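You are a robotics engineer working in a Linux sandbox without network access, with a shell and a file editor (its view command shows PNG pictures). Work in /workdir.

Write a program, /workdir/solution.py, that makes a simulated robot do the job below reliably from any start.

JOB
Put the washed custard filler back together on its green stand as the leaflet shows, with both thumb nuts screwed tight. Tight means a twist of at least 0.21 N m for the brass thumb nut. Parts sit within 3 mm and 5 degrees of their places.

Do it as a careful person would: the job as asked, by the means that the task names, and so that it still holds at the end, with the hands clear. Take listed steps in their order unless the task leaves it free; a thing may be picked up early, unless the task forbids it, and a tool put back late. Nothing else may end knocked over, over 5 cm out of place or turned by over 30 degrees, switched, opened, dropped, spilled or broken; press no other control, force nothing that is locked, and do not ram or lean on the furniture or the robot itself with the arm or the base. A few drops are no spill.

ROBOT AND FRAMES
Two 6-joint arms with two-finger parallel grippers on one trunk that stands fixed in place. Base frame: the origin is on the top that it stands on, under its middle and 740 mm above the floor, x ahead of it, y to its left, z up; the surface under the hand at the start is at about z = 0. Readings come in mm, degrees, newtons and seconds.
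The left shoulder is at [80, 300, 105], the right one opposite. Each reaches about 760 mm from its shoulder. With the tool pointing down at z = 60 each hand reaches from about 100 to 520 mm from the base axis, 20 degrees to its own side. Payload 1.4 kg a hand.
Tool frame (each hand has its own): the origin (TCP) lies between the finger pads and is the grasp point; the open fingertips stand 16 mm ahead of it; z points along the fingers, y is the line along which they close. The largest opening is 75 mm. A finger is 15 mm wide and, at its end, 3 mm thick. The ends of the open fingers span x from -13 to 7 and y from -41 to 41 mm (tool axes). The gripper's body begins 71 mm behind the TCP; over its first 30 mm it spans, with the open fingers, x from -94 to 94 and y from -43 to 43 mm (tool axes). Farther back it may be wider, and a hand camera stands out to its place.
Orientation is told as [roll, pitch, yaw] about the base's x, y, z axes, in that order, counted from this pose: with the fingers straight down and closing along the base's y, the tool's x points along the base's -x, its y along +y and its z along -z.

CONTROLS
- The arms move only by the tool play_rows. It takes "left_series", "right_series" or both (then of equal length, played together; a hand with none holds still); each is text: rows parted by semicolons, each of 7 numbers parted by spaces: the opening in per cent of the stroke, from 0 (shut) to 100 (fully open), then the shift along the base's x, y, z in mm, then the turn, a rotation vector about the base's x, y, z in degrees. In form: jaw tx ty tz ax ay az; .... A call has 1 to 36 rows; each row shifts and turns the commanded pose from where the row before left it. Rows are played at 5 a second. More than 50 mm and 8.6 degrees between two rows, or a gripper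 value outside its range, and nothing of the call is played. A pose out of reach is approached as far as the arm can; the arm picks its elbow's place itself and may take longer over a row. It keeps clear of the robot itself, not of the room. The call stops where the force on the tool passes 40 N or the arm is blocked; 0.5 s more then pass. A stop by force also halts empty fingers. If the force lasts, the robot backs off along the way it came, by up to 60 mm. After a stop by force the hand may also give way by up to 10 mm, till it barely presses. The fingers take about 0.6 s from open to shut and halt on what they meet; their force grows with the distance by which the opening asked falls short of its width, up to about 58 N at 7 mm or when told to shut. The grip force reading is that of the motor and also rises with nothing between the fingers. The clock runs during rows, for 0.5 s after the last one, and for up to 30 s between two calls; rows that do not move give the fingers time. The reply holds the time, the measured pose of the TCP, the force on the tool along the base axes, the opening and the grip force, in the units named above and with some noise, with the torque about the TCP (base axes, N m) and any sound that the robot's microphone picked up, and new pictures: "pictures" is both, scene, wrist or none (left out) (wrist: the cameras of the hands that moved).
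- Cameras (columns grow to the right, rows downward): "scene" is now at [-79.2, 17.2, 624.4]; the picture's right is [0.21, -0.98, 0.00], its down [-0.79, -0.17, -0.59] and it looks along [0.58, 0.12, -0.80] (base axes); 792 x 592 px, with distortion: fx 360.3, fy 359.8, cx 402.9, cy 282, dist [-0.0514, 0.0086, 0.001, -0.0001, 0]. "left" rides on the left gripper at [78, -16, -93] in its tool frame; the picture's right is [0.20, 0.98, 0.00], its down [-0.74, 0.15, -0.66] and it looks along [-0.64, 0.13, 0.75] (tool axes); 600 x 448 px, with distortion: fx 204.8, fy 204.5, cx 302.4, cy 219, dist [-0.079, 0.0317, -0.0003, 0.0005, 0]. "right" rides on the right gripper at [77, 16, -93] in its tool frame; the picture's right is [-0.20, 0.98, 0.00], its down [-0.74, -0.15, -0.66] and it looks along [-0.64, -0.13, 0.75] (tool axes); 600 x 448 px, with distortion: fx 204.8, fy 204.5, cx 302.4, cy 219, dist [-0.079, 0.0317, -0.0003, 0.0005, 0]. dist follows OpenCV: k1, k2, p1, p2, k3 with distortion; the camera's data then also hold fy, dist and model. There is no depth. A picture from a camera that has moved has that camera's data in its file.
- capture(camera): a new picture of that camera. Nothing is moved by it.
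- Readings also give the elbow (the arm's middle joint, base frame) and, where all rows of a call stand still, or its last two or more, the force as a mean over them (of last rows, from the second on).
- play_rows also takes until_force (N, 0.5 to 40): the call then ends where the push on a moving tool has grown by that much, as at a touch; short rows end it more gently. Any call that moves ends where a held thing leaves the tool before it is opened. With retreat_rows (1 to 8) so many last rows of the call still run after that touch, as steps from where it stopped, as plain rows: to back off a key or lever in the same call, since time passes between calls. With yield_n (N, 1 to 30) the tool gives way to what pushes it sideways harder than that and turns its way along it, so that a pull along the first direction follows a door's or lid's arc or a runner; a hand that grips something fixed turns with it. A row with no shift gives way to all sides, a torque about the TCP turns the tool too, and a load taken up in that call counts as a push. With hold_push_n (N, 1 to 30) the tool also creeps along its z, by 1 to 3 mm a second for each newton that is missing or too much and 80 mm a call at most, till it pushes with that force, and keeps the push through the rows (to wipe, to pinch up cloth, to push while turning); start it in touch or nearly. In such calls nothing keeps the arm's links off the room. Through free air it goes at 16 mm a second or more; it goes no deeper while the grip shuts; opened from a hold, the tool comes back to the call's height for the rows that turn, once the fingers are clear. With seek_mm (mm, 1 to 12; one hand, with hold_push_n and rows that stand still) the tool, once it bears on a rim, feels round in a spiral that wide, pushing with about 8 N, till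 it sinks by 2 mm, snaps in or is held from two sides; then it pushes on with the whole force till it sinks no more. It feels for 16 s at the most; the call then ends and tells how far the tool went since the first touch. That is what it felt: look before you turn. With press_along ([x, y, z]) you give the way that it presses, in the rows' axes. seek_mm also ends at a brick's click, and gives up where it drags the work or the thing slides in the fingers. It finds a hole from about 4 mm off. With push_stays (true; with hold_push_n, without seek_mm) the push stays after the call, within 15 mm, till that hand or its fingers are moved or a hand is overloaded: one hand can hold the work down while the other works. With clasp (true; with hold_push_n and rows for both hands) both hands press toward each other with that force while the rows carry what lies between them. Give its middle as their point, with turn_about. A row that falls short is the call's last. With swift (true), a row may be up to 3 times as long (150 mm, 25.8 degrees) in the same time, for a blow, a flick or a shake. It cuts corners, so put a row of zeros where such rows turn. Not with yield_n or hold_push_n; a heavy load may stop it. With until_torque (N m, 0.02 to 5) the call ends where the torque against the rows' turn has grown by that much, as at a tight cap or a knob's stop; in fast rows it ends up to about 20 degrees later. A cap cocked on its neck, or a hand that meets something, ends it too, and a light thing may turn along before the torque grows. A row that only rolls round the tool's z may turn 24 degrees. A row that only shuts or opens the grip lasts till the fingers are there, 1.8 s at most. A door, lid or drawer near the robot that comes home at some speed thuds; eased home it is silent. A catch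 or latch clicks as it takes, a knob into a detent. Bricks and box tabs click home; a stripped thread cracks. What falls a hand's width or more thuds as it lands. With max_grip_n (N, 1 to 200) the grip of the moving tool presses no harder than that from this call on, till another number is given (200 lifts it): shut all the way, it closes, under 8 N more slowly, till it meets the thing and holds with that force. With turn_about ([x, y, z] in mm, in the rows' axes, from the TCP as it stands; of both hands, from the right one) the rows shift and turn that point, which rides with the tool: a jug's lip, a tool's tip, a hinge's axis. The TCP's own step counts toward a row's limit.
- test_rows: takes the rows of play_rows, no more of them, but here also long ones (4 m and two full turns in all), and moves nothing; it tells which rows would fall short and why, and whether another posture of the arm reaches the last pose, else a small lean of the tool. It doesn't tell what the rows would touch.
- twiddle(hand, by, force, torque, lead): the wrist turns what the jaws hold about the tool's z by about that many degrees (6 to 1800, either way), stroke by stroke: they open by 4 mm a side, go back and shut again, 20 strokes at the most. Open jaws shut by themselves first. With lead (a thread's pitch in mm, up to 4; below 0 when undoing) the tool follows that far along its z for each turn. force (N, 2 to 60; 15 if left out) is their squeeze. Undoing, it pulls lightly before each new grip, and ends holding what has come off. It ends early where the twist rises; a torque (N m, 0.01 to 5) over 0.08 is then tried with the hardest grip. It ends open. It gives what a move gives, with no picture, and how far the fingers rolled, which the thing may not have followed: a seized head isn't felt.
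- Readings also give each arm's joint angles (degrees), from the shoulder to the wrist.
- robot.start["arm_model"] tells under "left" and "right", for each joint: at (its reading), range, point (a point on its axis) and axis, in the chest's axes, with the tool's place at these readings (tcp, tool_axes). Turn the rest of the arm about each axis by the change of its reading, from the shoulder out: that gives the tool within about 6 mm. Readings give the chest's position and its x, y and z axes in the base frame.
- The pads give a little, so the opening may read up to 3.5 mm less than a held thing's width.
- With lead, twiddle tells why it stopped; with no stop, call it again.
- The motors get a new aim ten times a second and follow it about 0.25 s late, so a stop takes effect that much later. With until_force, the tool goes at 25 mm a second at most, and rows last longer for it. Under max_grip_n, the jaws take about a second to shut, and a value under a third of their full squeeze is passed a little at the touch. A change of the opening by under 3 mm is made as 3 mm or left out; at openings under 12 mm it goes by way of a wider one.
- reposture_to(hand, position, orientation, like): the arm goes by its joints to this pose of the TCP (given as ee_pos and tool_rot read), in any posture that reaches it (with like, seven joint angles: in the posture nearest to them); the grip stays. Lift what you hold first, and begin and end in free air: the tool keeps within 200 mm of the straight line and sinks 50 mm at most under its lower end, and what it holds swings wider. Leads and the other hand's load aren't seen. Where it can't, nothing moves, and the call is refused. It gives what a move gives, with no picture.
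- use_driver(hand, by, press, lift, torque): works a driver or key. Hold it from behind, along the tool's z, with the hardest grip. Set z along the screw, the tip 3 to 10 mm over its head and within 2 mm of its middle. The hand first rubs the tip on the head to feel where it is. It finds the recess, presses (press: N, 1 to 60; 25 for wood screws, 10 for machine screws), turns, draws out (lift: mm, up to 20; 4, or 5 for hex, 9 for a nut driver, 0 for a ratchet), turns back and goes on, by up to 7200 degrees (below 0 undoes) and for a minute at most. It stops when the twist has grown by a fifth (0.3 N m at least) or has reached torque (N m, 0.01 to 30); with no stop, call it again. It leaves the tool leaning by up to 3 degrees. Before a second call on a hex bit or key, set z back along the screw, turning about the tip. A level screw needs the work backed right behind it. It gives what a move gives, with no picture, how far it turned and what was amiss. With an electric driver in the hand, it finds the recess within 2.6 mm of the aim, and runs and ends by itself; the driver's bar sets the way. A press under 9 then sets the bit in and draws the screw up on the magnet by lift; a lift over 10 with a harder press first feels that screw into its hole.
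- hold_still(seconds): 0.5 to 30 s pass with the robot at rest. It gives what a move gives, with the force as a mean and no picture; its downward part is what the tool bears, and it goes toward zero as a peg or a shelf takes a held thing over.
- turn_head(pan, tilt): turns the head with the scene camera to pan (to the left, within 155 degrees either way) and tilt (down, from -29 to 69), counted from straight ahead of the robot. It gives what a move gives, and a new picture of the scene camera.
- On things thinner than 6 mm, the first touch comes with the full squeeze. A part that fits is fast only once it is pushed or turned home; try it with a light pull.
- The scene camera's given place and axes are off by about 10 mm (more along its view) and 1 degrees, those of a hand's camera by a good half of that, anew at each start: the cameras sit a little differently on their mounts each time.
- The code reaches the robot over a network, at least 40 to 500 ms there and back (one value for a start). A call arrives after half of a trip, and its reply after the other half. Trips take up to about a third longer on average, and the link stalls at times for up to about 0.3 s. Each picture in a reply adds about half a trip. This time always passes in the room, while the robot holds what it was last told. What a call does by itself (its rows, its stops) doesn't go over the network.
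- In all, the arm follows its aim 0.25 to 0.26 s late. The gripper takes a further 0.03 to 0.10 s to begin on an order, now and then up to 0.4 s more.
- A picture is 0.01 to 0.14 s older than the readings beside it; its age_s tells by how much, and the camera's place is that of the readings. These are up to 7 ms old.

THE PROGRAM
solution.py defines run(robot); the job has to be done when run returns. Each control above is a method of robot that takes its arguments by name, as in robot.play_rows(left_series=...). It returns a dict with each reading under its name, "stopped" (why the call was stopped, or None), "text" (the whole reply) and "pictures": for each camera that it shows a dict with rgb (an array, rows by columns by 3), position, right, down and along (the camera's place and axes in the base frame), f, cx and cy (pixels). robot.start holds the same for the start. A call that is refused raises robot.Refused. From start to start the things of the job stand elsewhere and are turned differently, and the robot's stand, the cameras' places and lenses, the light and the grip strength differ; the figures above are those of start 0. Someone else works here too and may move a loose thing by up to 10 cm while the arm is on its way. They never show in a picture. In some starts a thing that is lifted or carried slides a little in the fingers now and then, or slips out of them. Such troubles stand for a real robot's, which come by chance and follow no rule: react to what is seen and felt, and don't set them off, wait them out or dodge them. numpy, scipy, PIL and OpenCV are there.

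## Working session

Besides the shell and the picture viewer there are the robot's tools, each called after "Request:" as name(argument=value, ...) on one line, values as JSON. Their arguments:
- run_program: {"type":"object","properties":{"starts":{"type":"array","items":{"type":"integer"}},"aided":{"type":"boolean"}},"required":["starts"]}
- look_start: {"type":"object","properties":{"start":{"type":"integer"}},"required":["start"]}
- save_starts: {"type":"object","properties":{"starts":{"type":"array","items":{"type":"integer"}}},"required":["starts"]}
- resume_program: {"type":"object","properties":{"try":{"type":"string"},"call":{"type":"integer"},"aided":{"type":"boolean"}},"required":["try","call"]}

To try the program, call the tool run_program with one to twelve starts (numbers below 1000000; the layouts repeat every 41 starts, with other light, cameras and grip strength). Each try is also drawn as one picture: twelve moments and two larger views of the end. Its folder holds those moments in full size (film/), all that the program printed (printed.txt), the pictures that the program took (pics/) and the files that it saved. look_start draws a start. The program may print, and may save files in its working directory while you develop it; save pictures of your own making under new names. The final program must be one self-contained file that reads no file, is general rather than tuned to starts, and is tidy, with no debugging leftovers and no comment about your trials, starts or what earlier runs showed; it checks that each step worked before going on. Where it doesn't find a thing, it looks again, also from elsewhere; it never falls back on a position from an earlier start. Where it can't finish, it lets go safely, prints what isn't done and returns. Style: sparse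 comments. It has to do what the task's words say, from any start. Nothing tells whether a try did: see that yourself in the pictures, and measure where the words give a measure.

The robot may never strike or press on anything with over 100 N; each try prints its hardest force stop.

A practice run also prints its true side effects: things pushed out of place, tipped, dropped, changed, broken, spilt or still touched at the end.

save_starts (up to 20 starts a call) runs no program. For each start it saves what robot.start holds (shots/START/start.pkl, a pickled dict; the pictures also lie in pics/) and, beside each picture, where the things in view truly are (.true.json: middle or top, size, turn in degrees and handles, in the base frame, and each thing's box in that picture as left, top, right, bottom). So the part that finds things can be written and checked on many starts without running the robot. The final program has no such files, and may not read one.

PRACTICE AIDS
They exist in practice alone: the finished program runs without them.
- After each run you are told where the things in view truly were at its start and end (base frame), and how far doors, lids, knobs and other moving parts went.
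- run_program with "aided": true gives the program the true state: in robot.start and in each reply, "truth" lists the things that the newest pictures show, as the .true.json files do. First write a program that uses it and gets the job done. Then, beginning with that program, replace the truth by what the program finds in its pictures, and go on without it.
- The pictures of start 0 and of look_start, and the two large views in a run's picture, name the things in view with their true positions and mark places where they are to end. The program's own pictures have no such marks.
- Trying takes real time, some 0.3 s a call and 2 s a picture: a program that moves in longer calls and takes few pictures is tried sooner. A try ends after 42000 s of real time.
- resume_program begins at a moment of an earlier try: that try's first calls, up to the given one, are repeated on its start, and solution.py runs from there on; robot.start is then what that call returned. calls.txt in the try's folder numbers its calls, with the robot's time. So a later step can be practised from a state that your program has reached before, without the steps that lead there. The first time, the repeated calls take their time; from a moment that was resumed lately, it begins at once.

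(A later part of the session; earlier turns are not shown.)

Request:
run_program(starts=[161,162,163,127,132,133,136,139,145,159], aided=true)

```text
start 161: the program ran to its end; ended at 1434 s after 545 calls; force stops 0; side effects: none; picture: runs/063_start161/film.png
truly, at the start (base frame, mm): custard filler stand middle [363.0, 93.0, 84.0], turned -89.0 degrees; white nozzle middle [252.0, 523.0, 26.0], turned -45.0 degrees; white nozzle middle [517.0, 534.0, 26.0], turned -17.0 degrees; white nozzle middle [479.0, 14.0, 26.0], turned -52.0 degrees; blue gasket middle [305.0, -210.0, 18.0], turned -90.0 degrees; red valve middle [295.0, 470.0, 42.0], turned -90.0 degrees; red valve middle [295.0, 400.0, 42.0], turned -90.0 degrees; red valve middle [295.0, 330.0, 42.0], turned -90.0 degrees; amber barrel middle [197.0, 255.0, 31.0], turned 153.0 degrees; amber barrel middle [365.0, 575.0, 31.0], turned -145.0 degrees; amber barrel middle [416.0, 332.0, 31.0], turned 56.0 degrees; clamp plate middle [395.0, -210.0, 19.0], turned -90.0 degrees; wooden push bar middle [538.0, -181.0, 9.0], turned 23.0 degrees; black piston middle [536.0, 363.0, 44.0], turned 77.0 degrees; black piston middle [524.0, 162.0, 44.0], turned -42.0 degrees; black piston middle [529.0, -82.0, 44.0], turned -76.0 degrees
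truly, at the end (base frame, mm): custard filler stand middle [363.0, 93.0, 84.0], turned -89.0 degrees; blue gasket middle [363.0, 93.0, 82.0], turned -90.0 degrees; amber barrel middle [362.0, 94.0, 115.0], turned 107.0 degrees; amber barrel middle [362.0, 169.0, 115.0], turned 170.0 degrees; amber barrel middle [363.0, 18.0, 115.0], turned -4.0 degrees; clamp plate middle [362.0, 94.0, 149.0], turned -89.0 degrees; wooden push bar middle [363.0, 95.0, 197.0], turned 91.0 degrees; black piston middle [362.0, 95.0, 162.0], turned 33.0 degrees; black piston middle [362.0, 170.0, 162.0], turned -27.0 degrees; black piston middle [364.0, 18.0, 162.0], turned -60.0 degrees; brass thumb nut middle [361.0, 215.0, 160.0], turned -1.0 degrees; brass thumb nut middle [364.0, -29.0, 160.0], turned -155.0 degrees
545 The filler is together and both nuts are tight. cpu 61 wall 3482 rss 277

start 162: the program ran to its end; ended at 1405 s after 558 calls; force stops 0; side effects: none; picture: runs/063_start162/film.png
truly, at the start (base frame, mm): custard filler stand middle [320.0, 237.0, 84.0], turned -94.0 degrees; white nozzle middle [422.0, 414.0, 26.0], turned 4.0 degrees; white nozzle middle [467.0, 270.0, 26.0], turned -132.0 degrees; white nozzle middle [468.0, 664.0, 26.0], turned 81.0 degrees; blue gasket middle [255.0, -60.0, 18.0], turned -90.0 degrees; red valve middle [245.0, 620.0, 42.0], turned -90.0 degrees; red valve middle [245.0, 550.0, 42.0], turned -90.0 degrees; red valve middle [245.0, 480.0, 42.0], turned -90.0 degrees; amber barrel middle [465.0, 528.0, 31.0], turned -12.0 degrees; amber barrel middle [88.0, 618.0, 31.0], turned 26.0 degrees; amber barrel middle [384.0, 698.0, 31.0], turned 112.0 degrees; clamp plate middle [345.0,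 -60.0, 19.0], turned -90.0 degrees; wooden push bar middle [441.0, -23.0, 25.0], turned 115.0 degrees; black piston middle [493.0, 456.0, 44.0], turned -7.0 degrees; black piston middle [380.0, 484.0, 44.0], turned -16.0 degrees; black piston middle [449.0, 157.0, 44.0], turned 29.0 degrees
truly, at the end (base frame, mm): custard filler stand middle [320.0, 237.0, 84.0], turned -94.0 degrees; blue gasket middle [320.0, 237.0, 82.0], turned -94.0 degrees; amber barrel middle [314.0, 162.0, 115.0], turned -108.0 degrees; amber barrel middle [319.0, 237.0, 115.0], turned -82.0 degrees; amber barrel middle [324.0, 312.0, 115.0], turned 77.0 degrees; clamp plate middle [320.0, 236.0, 149.0], turned -94.0 degrees; wooden push bar middle [320.0, 236.0, 197.0], turned 86.0 degrees; black piston middle [319.0, 237.0, 162.0], turned -40.0 degrees; black piston middle [314.0, 161.0, 162.0], turned -80.0 degrees; black piston middle [325.0, 312.0, 163.0], turned 100.0 degrees; brass thumb nut middle [328.0, 358.0, 160.0], turned -19.0 degrees; brass thumb nut middle [311.0, 115.0, 160.0], turned 158.0 degrees
558 The filler is together and both nuts are tight. cpu 64 wall 3142 rss 271

start 163: the program ran to its end; ended at 1516 s after 626 calls; force stops 0; side effects: none; picture: runs/063_start163/film.png
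truly, at the start (base frame, mm): custard filler stand middle [398.0, 7.0, 84.0], turned -91.0 degrees; white nozzle middle [580.0, 283.0, 26.0], turned 180.0 degrees; white nozzle middle [234.0, 184.0, 26.0], turned 114.0 degrees; white nozzle middle [509.0, 119.0, 26.0], turned -75.0 degrees; blue gasket middle [305.0, -310.0, 18.0], turned -90.0 degrees; red valve middle [295.0, 370.0, 42.0], turned -90.0 degrees; red valve middle [295.0, 300.0, 42.0], turned -90.0 degrees; red valve middle [295.0, 230.0, 42.0], turned -90.0 degrees; amber barrel middle [164.0, 176.0, 31.0], turned 27.0 degrees; amber barrel middle [271.0, 449.0, 31.0], turned -173.0 degrees; amber barrel middle [405.0, 288.0, 31.0], turned 46.0 degrees; clamp plate middle [395.0, -310.0, 19.0], turned -90.0 degrees; wooden push bar middle [494.0, -400.0, 20.0], turned 107.0 degrees; black piston middle [198.0, 72.0, 44.0], turned -92.0 degrees; black piston middle [264.0, -104.0, 44.0], turned 162.0 degrees; black piston middle [490.0, -187.0, 44.0], turned -39.0 degrees
truly, at the end (base frame, mm): custard filler stand middle [398.0, 7.0, 84.0], turned -91.0 degrees; blue gasket middle [398.0, 7.0, 82.0], turned 89.0 degrees; amber barrel middle [400.0, 84.0, 115.0], turned -2.0 degrees; amber barrel middle [396.0, -68.0, 115.0], turned 94.0 degrees; amber barrel middle [398.0, 7.0, 115.0], turned 0.0 degrees; clamp plate middle [399.0, 7.0, 149.0], turned -91.0 degrees; wooden push bar middle [398.0, 7.0, 197.0], turned -91.0 degrees; black piston middle [400.0, 84.0, 162.0], turned -65.0 degrees; black piston middle [396.0, -69.0, 163.0], turned 146.0 degrees; black piston middle [398.0, 6.0, 162.0], turned -10.0 degrees; brass thumb nut middle [395.0, -115.0, 160.0], turned -15.0 degrees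; brass thumb nut middle [401.0, 129.0, 160.0], turned 110.0 degrees
626 The filler is together and both nuts are tight. cpu 65 wall 3918 rss 275

start 127: the program ran to its end; ended at 1503 s after 595 calls; force stops 0; side effects: none; picture: runs/063_start127/film.png
truly, at the start (base frame, mm): custard filler stand middle [363.0, -105.0, 84.0], turned -96.0 degrees; white nozzle middle [304.0, 380.0, 26.0], turned 108.0 degrees; white nozzle middle [185.0, -102.0, 26.0], turned -83.0 degrees; white nozzle middle [148.0, -6.0, 26.0], turned 125.0 degrees; blue gasket middle [305.0, -410.0, 18.0], turned -90.0 degrees; red valve middle [295.0, 270.0, 42.0], turned -90.0 degrees; red valve middle [295.0, 200.0, 42.0], turned -90.0 degrees; red valve middle [295.0, 130.0, 42.0], turned -90.0 degrees; amber barrel middle [516.0, 145.0, 31.0], turned -49.0 degrees; amber barrel middle [483.0, 314.0, 31.0], turned -112.0 degrees; amber barrel middle [414.0, 117.0, 31.0], turned 33.0 degrees; clamp plate middle [395.0, -410.0, 19.0], turned -90.0 degrees; wooden push bar middle [546.0, -452.0, 20.0], turned -6.0 degrees; black piston middle [516.0, -39.0, 44.0], turned 119.0 degrees; black piston middle [533.0, -315.0, 44.0], turned -117.0 degrees; black piston middle [495.0, -179.0, 44.0], turned -37.0 degrees
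truly, at the end (base frame, mm): custard filler stand middle [363.0, -105.0, 84.0], turned -96.0 degrees; blue gasket middle [363.0, -105.0, 82.0], turned 84.0 degrees; amber barrel middle [364.0, -104.0, 115.0], turned -85.0 degrees; amber barrel middle [354.0, -180.0, 115.0], turned -164.0 degrees; amber barrel middle [371.0, -29.0, 115.0], turned -19.0 degrees; clamp plate middle [363.0, -105.0, 149.0], turned 84.0 degrees; wooden push bar middle [363.0, -105.0, 197.0], turned 84.0 degrees; black piston middle [371.0, -29.0, 162.0], turned 99.0 degrees; black piston middle [363.0, -105.0, 162.0], turned -78.0 degrees; black piston middle [354.0, -181.0, 162.0], turned -78.0 degrees; brass thumb nut middle [377.0, 17.0, 160.0], turned 96.0 degrees; brass thumb nut middle [349.0, -226.0, 160.0], turned 25.0 degrees
595 The filler is together and both nuts are tight. cpu 67 wall 3570 rss 274

start 132: the program ran to its end; ended at 1746 s after 727 calls; force stops 0; side effects: none; picture: runs/063_start132/film.png
truly, at the start (base frame, mm): custard filler stand middle [315.0, -50.0, 84.0], turned -90.0 degrees; white nozzle middle [28.0, 168.0, 26.0], turned -4.0 degrees; white nozzle middle [491.0, -70.0, 26.0], turned 156.0 degrees; blue gasket middle [255.0, -360.0, 18.0], turned -90.0 degrees; red valve middle [245.0, 320.0, 42.0], turned -90.0 degrees; red valve middle [245.0, 250.0, 42.0], turned -90.0 degrees; red valve middle [245.0, 180.0, 42.0], turned -90.0 degrees; amber barrel middle [461.0, 209.0, 31.0], turned 61.0 degrees; amber barrel middle [210.0, 129.0, 31.0], turned 1.0 degrees; amber barrel middle [109.0, -87.0, 31.0], turned 80.0 degrees; clamp plate middle [345.0, -360.0, 19.0], turned -90.0 degrees; wooden push bar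 middle [412.0, -247.0, 19.0], turned 95.0 degrees; black piston middle [447.0, 285.0, 44.0], turned -93.0 degrees; black piston middle [208.0, -134.0, 44.0], turned 154.0 degrees; black piston middle [180.0, 25.0, 44.0], turned -73.0 degrees; brass thumb nut middle [115.0, 82.0, 9.0], turned -109.0 degrees
truly, at the end (base frame, mm): custard filler stand middle [315.0, -50.0, 84.0], turned -90.0 degrees; blue gasket middle [315.0, -50.0, 82.0], turned 90.0 degrees; amber barrel middle [315.0, 27.0, 115.0], turned 16.0 degrees; amber barrel middle [314.0, -50.0, 115.0], turned -29.0 degrees; amber barrel middle [314.0, -126.0, 115.0], turned 50.0 degrees; clamp plate middle [315.0, -50.0, 149.0], turned 90.0 degrees; wooden push bar middle [314.0, -50.0, 197.0], turned 90.0 degrees; black piston middle [314.0, -50.0, 162.0], turned -154.0 degrees; black piston middle [315.0, 26.0, 162.0], turned -171.0 degrees; black piston middle [314.0, -126.0, 162.0], turned -105.0 degrees; brass thumb nut middle [315.0, -172.0, 160.0], turned 180.0 degrees; brass thumb nut middle [315.0, 72.0, 160.0], turned -83.0 degrees
he nozzle cannot be taken as planned | 202 the nozzle cannot be taken as planned | 207 the left arm was stopped: it fell short | 214 the left arm was stopped: it fell short | 221 the left arm was stopped: it fell short | 229 the left arm was stopped: it fell short | 235 no free way for the right arm | 238 no free way for the left arm | 244 the right hand has met something | 249 no free way for the right arm | 250 no free way for the right arm | 727 The filler is together and both nuts are tight. cpu 114 wall 3730 rss 279

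start 133: the program ran to its end; ended at 1864 s after 986 calls; force stops 0; side effects: none; picture: runs/063_start133/film.png
truly, at the start (base frame, mm): custard filler stand middle [360.0, 226.0, 84.0], turned -91.0 degrees; white nozzle middle [520.0, 541.0, 26.0], turned 104.0 degrees; white nozzle middle [466.0, 356.0, 26.0], turned 73.0 degrees; white nozzle middle [229.0, 377.0, 26.0], turned 22.0 degrees; blue gasket middle [190.0, 15.0, 2.0], turned -70.0 degrees; red valve middle [295.0, 570.0, 42.0], turned -90.0 degrees; red valve middle [295.0, 500.0, 42.0], turned -90.0 degrees; red valve middle [295.0, 430.0, 42.0], turned -90.0 degrees; amber barrel middle [555.0, 657.0, 31.0], turned -22.0 degrees; amber barrel middle [350.0, 680.0, 31.0], turned 99.0 degrees; amber barrel middle [434.0, 465.0, 31.0], turned 61.0 degrees; clamp plate middle [395.0, -110.0, 19.0], turned -90.0 degrees; wooden push bar middle [109.0, 97.0, 9.0], turned -76.0 degrees; black piston middle [232.0, 274.0, 44.0], turned 79.0 degrees; black piston middle [583.0, -73.0, 44.0], turned -167.0 degrees; black piston middle [494.0, 49.0, 44.0], turned -54.0 degrees
truly, at the end (base frame, mm): custard filler stand middle [359.0, 226.0, 84.0], turned -92.0 degrees; blue gasket middle [359.0, 226.0, 82.0], turned -92.0 degrees; amber barrel middle [358.0, 150.0, 115.0], turned -81.0 degrees; amber barrel middle [359.0, 227.0, 115.0], turned 7.0 degrees; amber barrel middle [361.0, 302.0, 115.0], turned -15.0 degrees; clamp plate middle [359.0, 226.0, 149.0], turned -91.0 degrees; wooden push bar middle [310.0, -109.0, 25.0], turned -90.0 degrees; black piston middle [358.0, 226.0, 162.0], turned 28.0 degrees; black piston middle [358.0, 149.0, 162.0], turned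 -137.0 degrees; black piston middle [360.0, 302.0, 163.0], turned -55.0 degrees; brass thumb nut middle [363.0, 348.0, 160.0], turned 5.0 degrees; brass thumb nut middle [356.0, 104.0, 160.0], turned 85.0 degrees
169 the barrel is not where it was | 276 the nut cannot be taken as planned | P: raise RuntimeError('cap')
                                               ^^^^^^^^^^^^^^^^^^^^^^^^^
RuntimeError: cap
 cpu 104 wall 4001 rss 279

start 136: the program ran to its end; ended at 1880 s after 606 calls; force stops 0; side effects: filler bar is still touched; picture: runs/063_start136/film.png
truly, at the start (base frame, mm): custard filler stand middle [248.0, 20.0, 84.0], turned 97.0 degrees; white nozzle middle [487.0, 134.0, 26.0], turned -140.0 degrees; white nozzle middle [400.0, 86.0, 26.0], turned 59.0 degrees; white nozzle middle [523.0, 287.0, 26.0], turned -31.0 degrees; blue gasket middle [255.0, -310.0, 18.0], turned -90.0 degrees; red valve middle [245.0, 370.0, 42.0], turned -90.0 degrees; red valve middle [245.0, 300.0, 42.0], turned -90.0 degrees; red valve middle [245.0, 230.0, 42.0], turned -90.0 degrees; amber barrel middle [247.0, 468.0, 31.0], turned 81.0 degrees; amber barrel middle [425.0, 411.0, 31.0], turned -80.0 degrees; amber barrel middle [157.0, 259.0, 31.0], turned -53.0 degrees; clamp plate middle [345.0, -310.0, 19.0], turned -90.0 degrees; wooden push bar middle [490.0, -97.0, 25.0], turned -91.0 degrees; black piston middle [110.0, 129.0, 44.0], turned -35.0 degrees; black piston middle [422.0, -41.0, 44.0], turned -26.0 degrees; black piston middle [420.0, -160.0, 44.0], turned -40.0 degrees
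truly, at the end (base frame, mm): custard filler stand middle [248.0, 20.0, 84.0], turned 97.0 degrees; blue gasket middle [248.0, 19.0, 82.0], turned -83.0 degrees; amber barrel middle [238.0, 96.0, 115.0], turned 28.0 degrees; amber barrel middle [257.0, -56.0, 115.0], turned -148.0 degrees; amber barrel middle [248.0, 20.0, 115.0], turned -122.0 degrees; clamp plate middle [248.0, 20.0, 149.0], turned -83.0 degrees; wooden push bar middle [248.0, 20.0, 197.0], turned -83.0 degrees; black piston middle [257.0, -56.0, 162.0], turned -73.0 degrees; black piston middle [238.0, 96.0, 162.0], turned -36.0 degrees; black piston middle [248.0, 20.0, 163.0], turned 13.0 degrees; brass thumb nut middle [232.0, 141.0, 160.0], turned -167.0 degrees; brass thumb nut middle [264.0, -101.0, 160.0], turned 16.0 degrees; leaflet middle [636.0, -10.0, 133.0], turned -90.0 degrees
P: raise RuntimeError('cap')
                                               ^^^^^^^^^^^^^^^^^^^^^^^^^
RuntimeError: cap
 cpu 78 wall 4002 rss 275

start 139: the program ran to its end; ended at 1655 s after 606 calls; force stops 0; side effects: filler piston2 is still touched; picture: runs/063_start139/film.png
truly, at the start (base frame, mm): custard filler stand middle [344.0, 213.0, 84.0], turned -99.0 degrees; white nozzle middle [429.0, 536.0, 26.0], turned -78.0 degrees; white nozzle middle [236.0, 534.0, 26.0], turned -13.0 degrees; white nozzle middle [223.0, 176.0, 26.0], turned 83.0 degrees; blue gasket middle [305.0, -110.0, 18.0], turned -90.0 degrees; red valve middle [295.0, 570.0, 42.0], turned -90.0 degrees; red valve middle [295.0, 500.0, 42.0], turned -90.0 degrees; red valve middle [295.0, 430.0, 42.0], turned -90.0 degrees; amber barrel middle [464.0, 371.0, 31.0], turned 164.0 degrees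; amber barrel middle [507.0, 560.0, 31.0], turned -20.0 degrees; amber barrel middle [544.0, 386.0, 31.0], turned 3.0 degrees; clamp plate middle [395.0, -110.0, 19.0], turned -90.0 degrees; wooden push bar middle [212.0, -37.0, 9.0], turned -76.0 degrees; black piston middle [162.0, 110.0, 44.0], turned 23.0 degrees; black piston middle [468.0, 267.0, 44.0], turned 63.0 degrees; brass thumb nut middle [494.0, 136.0, 9.0], turned -12.0 degrees
truly, at the end (base frame, mm): custard filler stand middle [344.0, 213.0, 84.0], turned -99.0 degrees; blue gasket middle [344.0, 213.0, 82.0], turned -99.0 degrees; amber barrel middle [343.0, 213.0, 115.0], turned 169.0 degrees; amber barrel middle [332.0, 139.0, 115.0], turned -103.0 degrees; amber barrel middle [357.0, 288.0, 115.0], turned 7.0 degrees; clamp plate middle [344.0, 213.0, 149.0], turned -99.0 degrees; wooden push bar middle [212.0, -37.0, 9.0], turned -76.0 degrees; black piston middle [343.0, 214.0, 163.0], turned 88.0 degrees; black piston middle [356.0, 289.0, 163.0], turned 60.0 degrees; black piston middle [329.0, 139.0, 212.0], turned -22.0 degrees; brass thumb nut middle [324.0, 93.0, 160.0], turned -16.0 degrees; brass thumb nut middle [364.0, 333.0, 160.0], turned 97.0 degrees; leaflet middle [660.0, 115.0, 133.0], turned -83.0 degrees
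181 the barrel is not where it was | P: raise RuntimeError('cap')
                                               ^^^^^^^^^^^^^^^^^^^^^^^^^
RuntimeError: cap
 cpu 69 wall 4003 rss 272

start 145: the program ran to its end; ended at 1817 s after 628 calls; force stops 0; side effects: filler piston1 is still touched; picture: runs/063_start145/film.png
truly, at the start (base frame, mm): custard filler stand middle [374.0, 202.0, 84.0], turned -88.0 degrees; white nozzle middle [175.0, 315.0, 26.0], turned 73.0 degrees; white nozzle middle [190.0, 519.0, 26.0], turned -27.0 degrees; white nozzle middle [541.0, 568.0, 26.0], turned 64.0 degrees; blue gasket middle [305.0, -110.0, 18.0], turned -90.0 degrees; red valve middle [295.0, 570.0, 42.0], turned -90.0 degrees; red valve middle [295.0, 500.0, 42.0], turned -90.0 degrees; red valve middle [295.0, 430.0, 42.0], turned -90.0 degrees; amber barrel middle [516.0, 384.0, 31.0], turned -22.0 degrees; amber barrel middle [139.0, 405.0, 31.0], turned 166.0 degrees; amber barrel middle [357.0, 684.0, 31.0], turned -48.0 degrees; clamp plate middle [395.0, -110.0, 19.0], turned -90.0 degrees; wooden push bar middle [518.0, -149.0, 16.0], turned -118.0 degrees; black piston middle [482.0, 469.0, 44.0], turned -150.0 degrees; black piston middle [490.0, 233.0, 44.0], turned 168.0 degrees; black piston middle [276.0, 298.0, 44.0], turned 3.0 degrees
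truly, at the end (base frame, mm): custard filler stand middle [374.0, 202.0, 84.0], turned -88.0 degrees; blue gasket middle [375.0, 202.0, 82.0], turned -88.0 degrees; amber barrel middle [378.0, 126.0, 115.0], turned -95.0 degrees; amber barrel middle [370.0, 279.0, 115.0], turned -27.0 degrees; amber barrel middle [374.0, 202.0, 115.0], turned -149.0 degrees; clamp plate middle [374.0, 202.0, 149.0], turned -88.0 degrees; wooden push bar middle [231.0, 56.0, 14.0], turned -92.0 degrees; black piston middle [374.0, 202.0, 162.0], turned -178.0 degrees; black piston middle [378.0, 127.0, 162.0], turned -145.0 degrees; black piston middle [370.0, 278.0, 162.0], turned 79.0 degrees; brass thumb nut middle [370.0, 324.0, 160.0], turned -161.0 degrees; brass thumb nut middle [379.0, 80.0, 160.0], turned 16.0 degrees; leaflet middle [656.0, 176.0, 133.0], turned -90.0 degrees
541 a straight move is out of reach | P: raise RuntimeError('cap')
                                               ^^^^^^^^^^^^^^^^^^^^^^^^^
RuntimeError: cap
 cpu 74 wall 4006 rss 272

start 159: the program ran to its end; ended at 1995 s after 461 calls; force stops 0; side effects: none; picture: runs/063_start159/film.png
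truly, at the start (base frame, mm): custard filler stand middle [372.0, 118.0, 84.0], turned -88.0 degrees; white nozzle middle [148.0, 194.0, 26.0], turned 87.0 degrees; white nozzle middle [418.0, 470.0, 26.0], turned -175.0 degrees; white nozzle middle [247.0, 429.0, 26.0], turned 10.0 degrees; blue gasket middle [305.0, -210.0, 18.0], turned -90.0 degrees; red valve middle [295.0, 470.0, 42.0], turned -90.0 degrees; red valve middle [295.0, 400.0, 42.0], turned -90.0 degrees; red valve middle [295.0, 330.0, 42.0], turned -90.0 degrees; amber barrel middle [472.0, 574.0, 31.0], turned -146.0 degrees; amber barrel middle [151.0, 297.0, 31.0], turned -30.0 degrees; amber barrel middle [482.0, 185.0, 31.0], turned 71.0 degrees; clamp plate middle [395.0, -210.0, 19.0], turned -90.0 degrees; wooden push bar middle [534.0, -212.0, 9.0], turned 89.0 degrees; black piston middle [494.0, 270.0, 44.0], turned 160.0 degrees; black piston middle [423.0, 331.0, 44.0], turned 178.0 degrees; black piston middle [267.0, -7.0, 44.0], turned -1.0 degrees
truly, at the end (base frame, mm): custard filler stand middle [372.0, 118.0, 84.0], turned -88.0 degrees; white nozzle middle [116.0, 283.0, 13.0], turned 120.0 degrees; white nozzle middle [369.0, 194.0, 74.0], turned 119.0 degrees; white nozzle middle [371.0, 118.0, 74.0], turned -17.0 degrees; blue gasket middle [371.0, 117.0, 82.0], turned -88.0 degrees; red valve middle [295.0, 470.0, 42.0], turned -90.0 degrees; red valve middle [295.0, 400.0, 42.0], turned -90.0 degrees; red valve middle [295.0, 330.0, 42.0], turned -90.0 degrees; amber barrel middle [472.0, 574.0, 31.0], turned -146.0 degrees; amber barrel middle [152.0, 297.0, 31.0], turned -30.0 degrees; amber barrel middle [482.0, 185.0, 31.0], turned 71.0 degrees; clamp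 plate middle [395.0, -210.0, 19.0], turned -90.0 degrees; wooden push bar middle [315.0, -208.0, 25.0], turned -91.0 degrees; black piston middle [494.0, 270.0, 44.0], turned 160.0 degrees; black piston middle [423.0, 331.0, 44.0], turned 178.0 degrees; black piston middle [267.0, -7.0, 44.0], turned -1.0 degrees
zzle is not where it was | 104 the nozzle is not where it was | 128 no way to bring the nozzle | 257 no way to bring the nozzle | 264 the nozzle is not where it was | 294 the nozzle is not where it was | 314 the nozzle is not where it was | 412 a nozzle is not to be found | 424 no way to bring the nozzle | 441 the nozzle is not where it was | 460 the nozzle is not where it was | 460 Giving up: too many tries have failed | 461 Not done: 1 x nozzle not in place, 3 x valve not in place, 3 x barrel  cpu 840 wall 2612 rss 275
```

```bash
cd /workdir && ls runs | tail -12 && cat log.sh && cat src/x0.py && wc -l src/*.py
```

```text
062_start157
062_start158
063_start127
063_start132
063_start133
063_start136
063_start139
063_start145
063_start159
063_start161
063_start162
063_start163
#!/bin/bash
# log.sh RUNPREFIX [grep pattern]
for d in /workdir/runs/$1*; do echo "== $(basename $d)"; cat $d/log.txt | sed 's/  */ /g; s/\[ /[/g; s/ \]/]/g; s/array//g; s/np.float64//g; s/np\.//g; s/\.0,/,/g' | tr -d "'" | grep -E "${2:-.}" | cut -c1-${3:-200}; done

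def run(robot):
    global VERBOSE, UNTIL, CAP
    VERBOSE = False; UNTIL = None; CAP = 4000
    whole(fresh(robot))
   194 src/dev.py
   129 src/p1_geo.py
   197 src/p2_shapes.py
   277 src/p3_vision.py
   355 src/p4_rig.py
   398 src/p5_world.py
   386 src/p6_plan.py
   758 src/p7_job.py
     5 src/x0.py
    22 src/x1.py
    45 src/x2.py
     8 src/x3.py
  2774 total
```

```bash
cd /workdir && cut -c1-220 runs/063_start159/log.txt | head -150
```

```text
[3 12s p1] scan head ['gasket', 'plate', 'rack', 'bar', 'valve', 'piston', 'barrel', 'nut', 'nozzle'] -> [] 7.9s
[16 90s p12] scan head ['gasket', 'plate', 'rack', 'bar', 'valve', 'piston', 'barrel', 'nut', 'nozzle'] -> [] 7.1s
[16 90s p12] parts [('gasket', 302, -214, 18, 1.5), ('plate', 393, -215, 16, 1.4), ('rack', 324, 395, -1, 1.5), ('bar', 530, -216, 0, 1.8), ('valve', 293, 326, 25, 2.4), ('valve', 293, 465, 24, 1.9), ('valve', 293, 395, 
[16 90s p12] checkpoint ready
[26 129s p15] pick ('gasket', 'left', [299.0, -217.0, 18.0], '24/48')
[31 148s p19] enter ('gasket', array([-0. ,  0.2,  0.1]))
[38 178s p23] lower [-0.6  0.6 83.9]
[41 182s p24]    q gasket True [0.86 0.9  0.78]
[41 182s p24] on_seat ('gasket', 0.0, -0.1)
[41 182s p24] checkpoint gasket
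[42 190s p25] gauge True [0.74 0.61 0.43] jump [-1.55 -3.69  1.88 -0.49  0.08 -0.07] stand [369.24 112.82] 1.85
[49 206s p27] pick ('nozzle', 'left', [244.0, 424.0, 1.0], '10')
[53 225s p28] enter ('nozzle', array([-0.2, -0.4,  0. ]))
[54 227s p28] lower [-1.2 -1.9 71.1]
[57 231s p29]    q nozzle True [0.83 0.55 0.92]
[57 231s p29] on_seat ('nozzle', 0.0, 11.0)
[80 272s p30] push True
[83 278s p31]    q nozzle True [0.74 0.46 0.88]
[83 278s p31] on_seat ('nozzle', 0.0, 1.2)
[86 287s p33] refine nozzle False [ 0.   -0.09  1.  ] at [145.39 188.48   0.72] lean 0.1 jump [0. 0. 0. 0. 0. 0.]
[86 287s p33] refine nozzle False [ 0.   -0.09  1.  ] at [145.39 188.48   0.72] lean 0.1 jump [0. 0. 0. 0. 0. 0.]
[86 287s p33] doubt ('nozzle', [145.0, 188.0, 26.0], 'reject')
[86 287s p33] >> the nozzle is not where it was
[88 289s p34] scan hand ['nozzle'] -> ['nozzle'] 6.8s
[90 302s p35] scan head ['nozzle'] -> ['nozzle'] 5.3s
[91 310s p36] scan head ['nozzle'] -> ['nozzle'] 5.4s
[92 317s p37] adopt nozzle [ 451. -211.   12.] lean 80 match 1.12
[92 317s p37] scan head ['nozzle'] -> [] 6.5s
[93 328s p38] refine nozzle False [0.07 0.69 1.  ] at [ 426.04 -208.22    7.57] lean 80.0 jump [0. 0. 0. 0. 0. 0.]
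[93 328s p38] refine nozzle False [0.07 0.69 1.  ] at [ 426.04 -208.22    7.57] lean 80.0 jump [0. 0. 0. 0. 0. 0.]
[93 328s p38] doubt ('nozzle', [451.0, -211.0, 12.0], 'reject')
[93 328s p38] >> the nozzle is not where it was
[95 332s p39] scan hand ['nozzle'] -> ['nozzle'] 2.8s
[97 341s p40] scan head ['nozzle'] -> ['nozzle'] 5.5s
[98 349s p41] scan head ['nozzle'] -> ['nozzle'] 5.5s
[99 356s p42] scan head ['nozzle'] -> ['nozzle'] 5.8s
[100 367s p43] scan hand ['nozzle'] -> ['nozzle'] 5.5s
[101 378s p44] scan hand ['nozzle'] -> ['nozzle'] 6.3s
[102 389s p45] adopt nozzle [286.  66.  15.] lean 76 match 1.05
[102 389s p45] scan hand ['nozzle'] -> [] 7.8s
[104 407s p46] refine nozzle False [0.08 0.   1.  ] at [260.81  65.04   8.58] lean 75.9 jump [0. 0. 0. 0. 0. 0.]
[104 407s p46] refine nozzle False [0.08 0.   1.  ] at [260.81  65.04   8.58] lean 75.9 jump [0. 0. 0. 0. 0. 0.]
[104 407s p46] doubt ('nozzle', [286.0, 66.0, 15.0], 'reject')
[104 407s p46] >> the nozzle is not where it was
[106 411s p47] scan hand ['nozzle'] -> ['nozzle'] 8.5s
[108 428s p48] scan head ['nozzle'] -> ['nozzle'] 6.6s
[109 436s p49] adopt nozzle [123. 264.  22.] lean 29 match 1.06
[109 436s p49] scan head ['nozzle'] -> [] 5.9s
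[110 447s p50] examine ('nozzle', [114.0, 278.0, 15.0], 78, 1.6)
[118 470s p52] pick ('nozzle', 'left', [417.0, 467.0, 0.0], '10')
[121 482s p53] enter ('nozzle', array([-0.1,  0. ,  0. ]))
[121 482s p53] lower [-0.3 76.  74.4]
[124 487s p54]    q nozzle True [0.89 0.44 0.83]
[124 487s p54] on_seat ('nozzle', 76.0, 0.2)
[128 487s p54] doubt ('nozzle', [114.0, 278.0, 15.0], 'reject')
[128 487s p54] >> no way to bring the nozzle
[130 492s p55] scan hand ['nozzle'] -> ['nozzle'] 7.9s
[132 506s p56] scan head ['nozzle'] -> ['nozzle'] 6.0s
[133 513s p57] scan head ['nozzle'] -> ['nozzle'] 5.6s
[134 521s p58] scan head ['nozzle'] -> ['nozzle'] 7.4s
[135 534s p59] scan hand ['nozzle'] -> ['nozzle'] 3.7s
[136 545s p60] scan hand ['nozzle'] -> ['nozzle'] 6.6s
[137 556s p61] scan hand ['nozzle'] -> ['nozzle'] 2.5s
[137 556s p61] scan hand ['nozzle'] -> ['nozzle'] 2.4s
[139 568s p62] scan head ['nozzle'] -> ['nozzle'] 6.0s
[140 575s p63] scan head ['nozzle'] -> ['nozzle'] 5.3s
[141 582s p64] scan head ['nozzle'] -> ['nozzle'] 5.9s
[142 593s p65] scan hand ['nozzle'] -> ['nozzle'] 5.8s
[143 604s p66] gauge True [0.73 0.89 0.28] jump [-1.82 -1.22 -1.3  -0.03  0.2  -0.1 ] stand [369.13 113.27] 1.84
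[143 604s p66] scan hand ['nozzle'] -> ['nozzle'] 3.9s
[144 616s p67] gauge True [0.66 0.25 0.24] jump [ 0.21 -3.02  3.31 -0.55 -0.08 -0.01] stand [369.1  113.26] 1.84
[144 616s p67] scan hand ['nozzle'] -> ['nozzle'] 2.7s
[145 626s p68] scan hand ['nozzle'] -> ['nozzle'] 6.3s
[146 638s p69] scan hand ['nozzle'] -> ['nozzle'] 1.6s
[147 644s p70] scan hand ['nozzle'] -> ['nozzle'] 3.5s
[149 658s p71] scan hand ['nozzle'] -> ['nozzle'] 7.3s
[150 671s p72] scan hand ['nozzle'] -> ['nozzle'] 2.0s
[152 684s p73] scan hand ['nozzle'] -> ['nozzle'] 4.6s
[153 692s p74] scan hand ['nozzle'] -> ['nozzle'] 6.8s
[154 706s p75] scan hand ['nozzle'] -> ['nozzle'] 4.8s
[155 716s p76] scan hand ['nozzle'] -> ['nozzle'] 2.6s
[156 725s p77] scan hand ['nozzle'] -> ['nozzle'] 2.6s
[157 732s p78] scan hand ['nozzle'] -> ['nozzle'] 3.8s
[166 758s p80] pick ('bar', 'right', [531.0, -218.0, 1.0], '0/3')
[175 782s p82] put_down None
[175 782s p82] relay ('bar', True, [312.0, -213.0, 25.0], 0)
[175 782s p82] scan hand ['nozzle'] -> ['nozzle'] 2.3s
[177 792s p83] scan head ['nozzle'] -> ['nozzle'] 5.8s
[178 800s p84] scan head ['nozzle'] -> ['nozzle'] 4.3s
[179 806s p85] scan head ['nozzle'] -> ['nozzle'] 5.2s
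[180 816s p86] scan hand ['nozzle'] -> ['nozzle'] 5.7s
[181 828s p87] adopt nozzle [131. 258.  28.] lean 48 match 1.08
[181 828s p87] scan hand ['nozzle'] -> [] 5.2s
[183 842s p88] refine nozzle False [0.03 0.4  1.  ] at [119.45 273.12  11.07] lean 48.2 jump [0. 0. 0. 0. 0. 0.]
[183 842s p88] examine ('nozzle', [109.0, 262.0, 15.0], 58, 1.1)
[247 878s p90] pick ('nut', 'left', [74.0, 168.0, -1.0], '10')
[257 900s p92] put_down None
[257 900s p92] relay ('nut', True, [175.0, -75.0, 8.0], 0)
[257 900s p92] doubt ('nozzle', [109.0, 262.0, 15.0], 'reject')
[257 900s p92] >> no way to bring the nozzle
[259 903s p93] scan hand ['nozzle'] -> ['nozzle'] 4.1s
[261 915s p94] scan head ['nozzle'] -> ['nozzle'] 5.8s
[262 922s p95] scan head ['nozzle'] -> ['nozzle'] 5.5s
[263 930s p96] adopt nozzle [513. 314.  13.] lean 77 match 1.00
[263 930s p96] scan head ['nozzle'] -> [] 6.5s
[264 941s p97] refine nozzle False [-0.04 -0.02  1.  ] at [519.54 337.65   6.82] lean 77.0 jump [0. 0. 0. 0. 0. 0.]
[264 941s p97] refine nozzle False [-0.04 -0.02  1.  ] at [519.54 337.65   6.82] lean 77.0 jump [0. 0. 0. 0. 0. 0.]
[264 941s p97] doubt ('nozzle', [513.0, 314.0, 13.0], 'reject')
[264 941s p97] >> the nozzle is not where it was
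[266 944s p98] scan hand ['nozzle'] -> ['nozzle'] 6.4s
[268 957s p99] scan head ['nozzle'] -> ['nozzle'] 6.2s
[269 965s p100] scan head ['nozzle'] -> ['nozzle'] 4.9s
[270 972s p101] scan head ['nozzle'] -> ['nozzle'] 5.9s
[271 984s p102] scan hand ['nozzle'] -> ['nozzle'] 5.9s
[272 995s p103] scan hand ['nozzle'] -> ['nozzle'] 3.3s
[273 1002s p104] scan hand ['nozzle'] -> ['nozzle'] 5.0s
[273 1002s p104] scan hand ['nozzle'] -> ['nozzle'] 5.0s
[275 1020s p105] scan head ['nozzle'] -> ['nozzle'] 5.3s
[276 1027s p106] scan head ['nozzle'] -> ['nozzle'] 4.9s
[277 1034s p107] scan head ['nozzle'] -> ['nozzle'] 6.2s
[278 1045s p108] scan hand ['nozzle'] -> ['nozzle'] 8.0s
[279 1056s p109] scan hand ['nozzle'] -> ['nozzle'] 2.3s
[280 1065s p110] scan hand ['nozzle'] -> ['nozzle'] 3.5s
[281 1074s p111] scan hand ['nozzle'] -> ['nozzle'] 6.4s
[282 1086s p112] scan hand ['nozzle'] -> ['nozzle'] 3.8s
[283 1096s p113] scan hand ['nozzle'] -> ['nozzle'] 7.8s
[284 1112s p114] scan hand ['nozzle'] -> ['nozzle'] 2.7s
[286 1125s p115] scan hand ['nozzle'] -> ['nozzle'] 6.4s
[288 1142s p116] scan hand ['nozzle'] -> ['nozzle'] 4.9s
[289 1152s p117] scan hand ['nozzle'] -> ['nozzle'] 4.6s
[290 1162s p118] scan hand ['nozzle'] -> ['nozzle'] 3.3s
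[291 1169s p119] scan hand ['nozzle'] -> ['nozzle'] 3.9s
[293 1182s p120] adopt nozzle [ -38. -336.   10.] lean 84 match 1.09
[293 1182s p120] scan hand ['nozzle'] -> [] 2.7s
[294 1189s p121] refine nozzle False [0.14 0.66 1.  ] at [ -48.31 -359.53    6.75] lean 83.6 jump [0. 0. 0. 0. 0. 0.]
[294 1189s p121] refine nozzle False [0.14 0.66 1.  ] at [ -48.31 -359.53    6.75] lean 83.6 jump [0. 0. 0. 0. 0. 0.]
[294 1189s p121] doubt ('nozzle', [-38.0, -336.0, 10.0], 'reject')
[294 1189s p121] >> the nozzle is not where it was
[296 1192s p122] scan hand ['nozzle'] -> ['nozzle'] 0.8s
[299 1203s p123] scan head ['nozzle'] -> ['nozzle'] 6.3s
[300 1211s p124] scan head ['nozzle'] -> ['nozzle'] 4.9s
[301 1218s p125] scan head ['nozzle'] -> ['nozzle'] 5.8s
[302 1232s p126] scan hand ['nozzle'] -> ['nozzle'] 2.7s
[303 1242s p127] scan hand ['nozzle'] -> ['nozzle'] 5.8s
[304 1252s p128] scan hand ['nozzle'] -> ['nozzle'] 5.2s
[304 1252s p128] scan hand ['nozzle'] -> ['nozzle'] 5.4s
[306 1269s p129] scan head ['nozzle'] -> ['nozzle'] 6.9s
[307 1278s p130] scan head ['nozzle'] -> ['nozzle'] 5.8s
[308 1286s p131] scan head ['nozzle'] -> ['nozzle'] 5.7s
[309 1298s p132] scan hand ['nozzle'] -> ['nozzle'] 4.2s
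```

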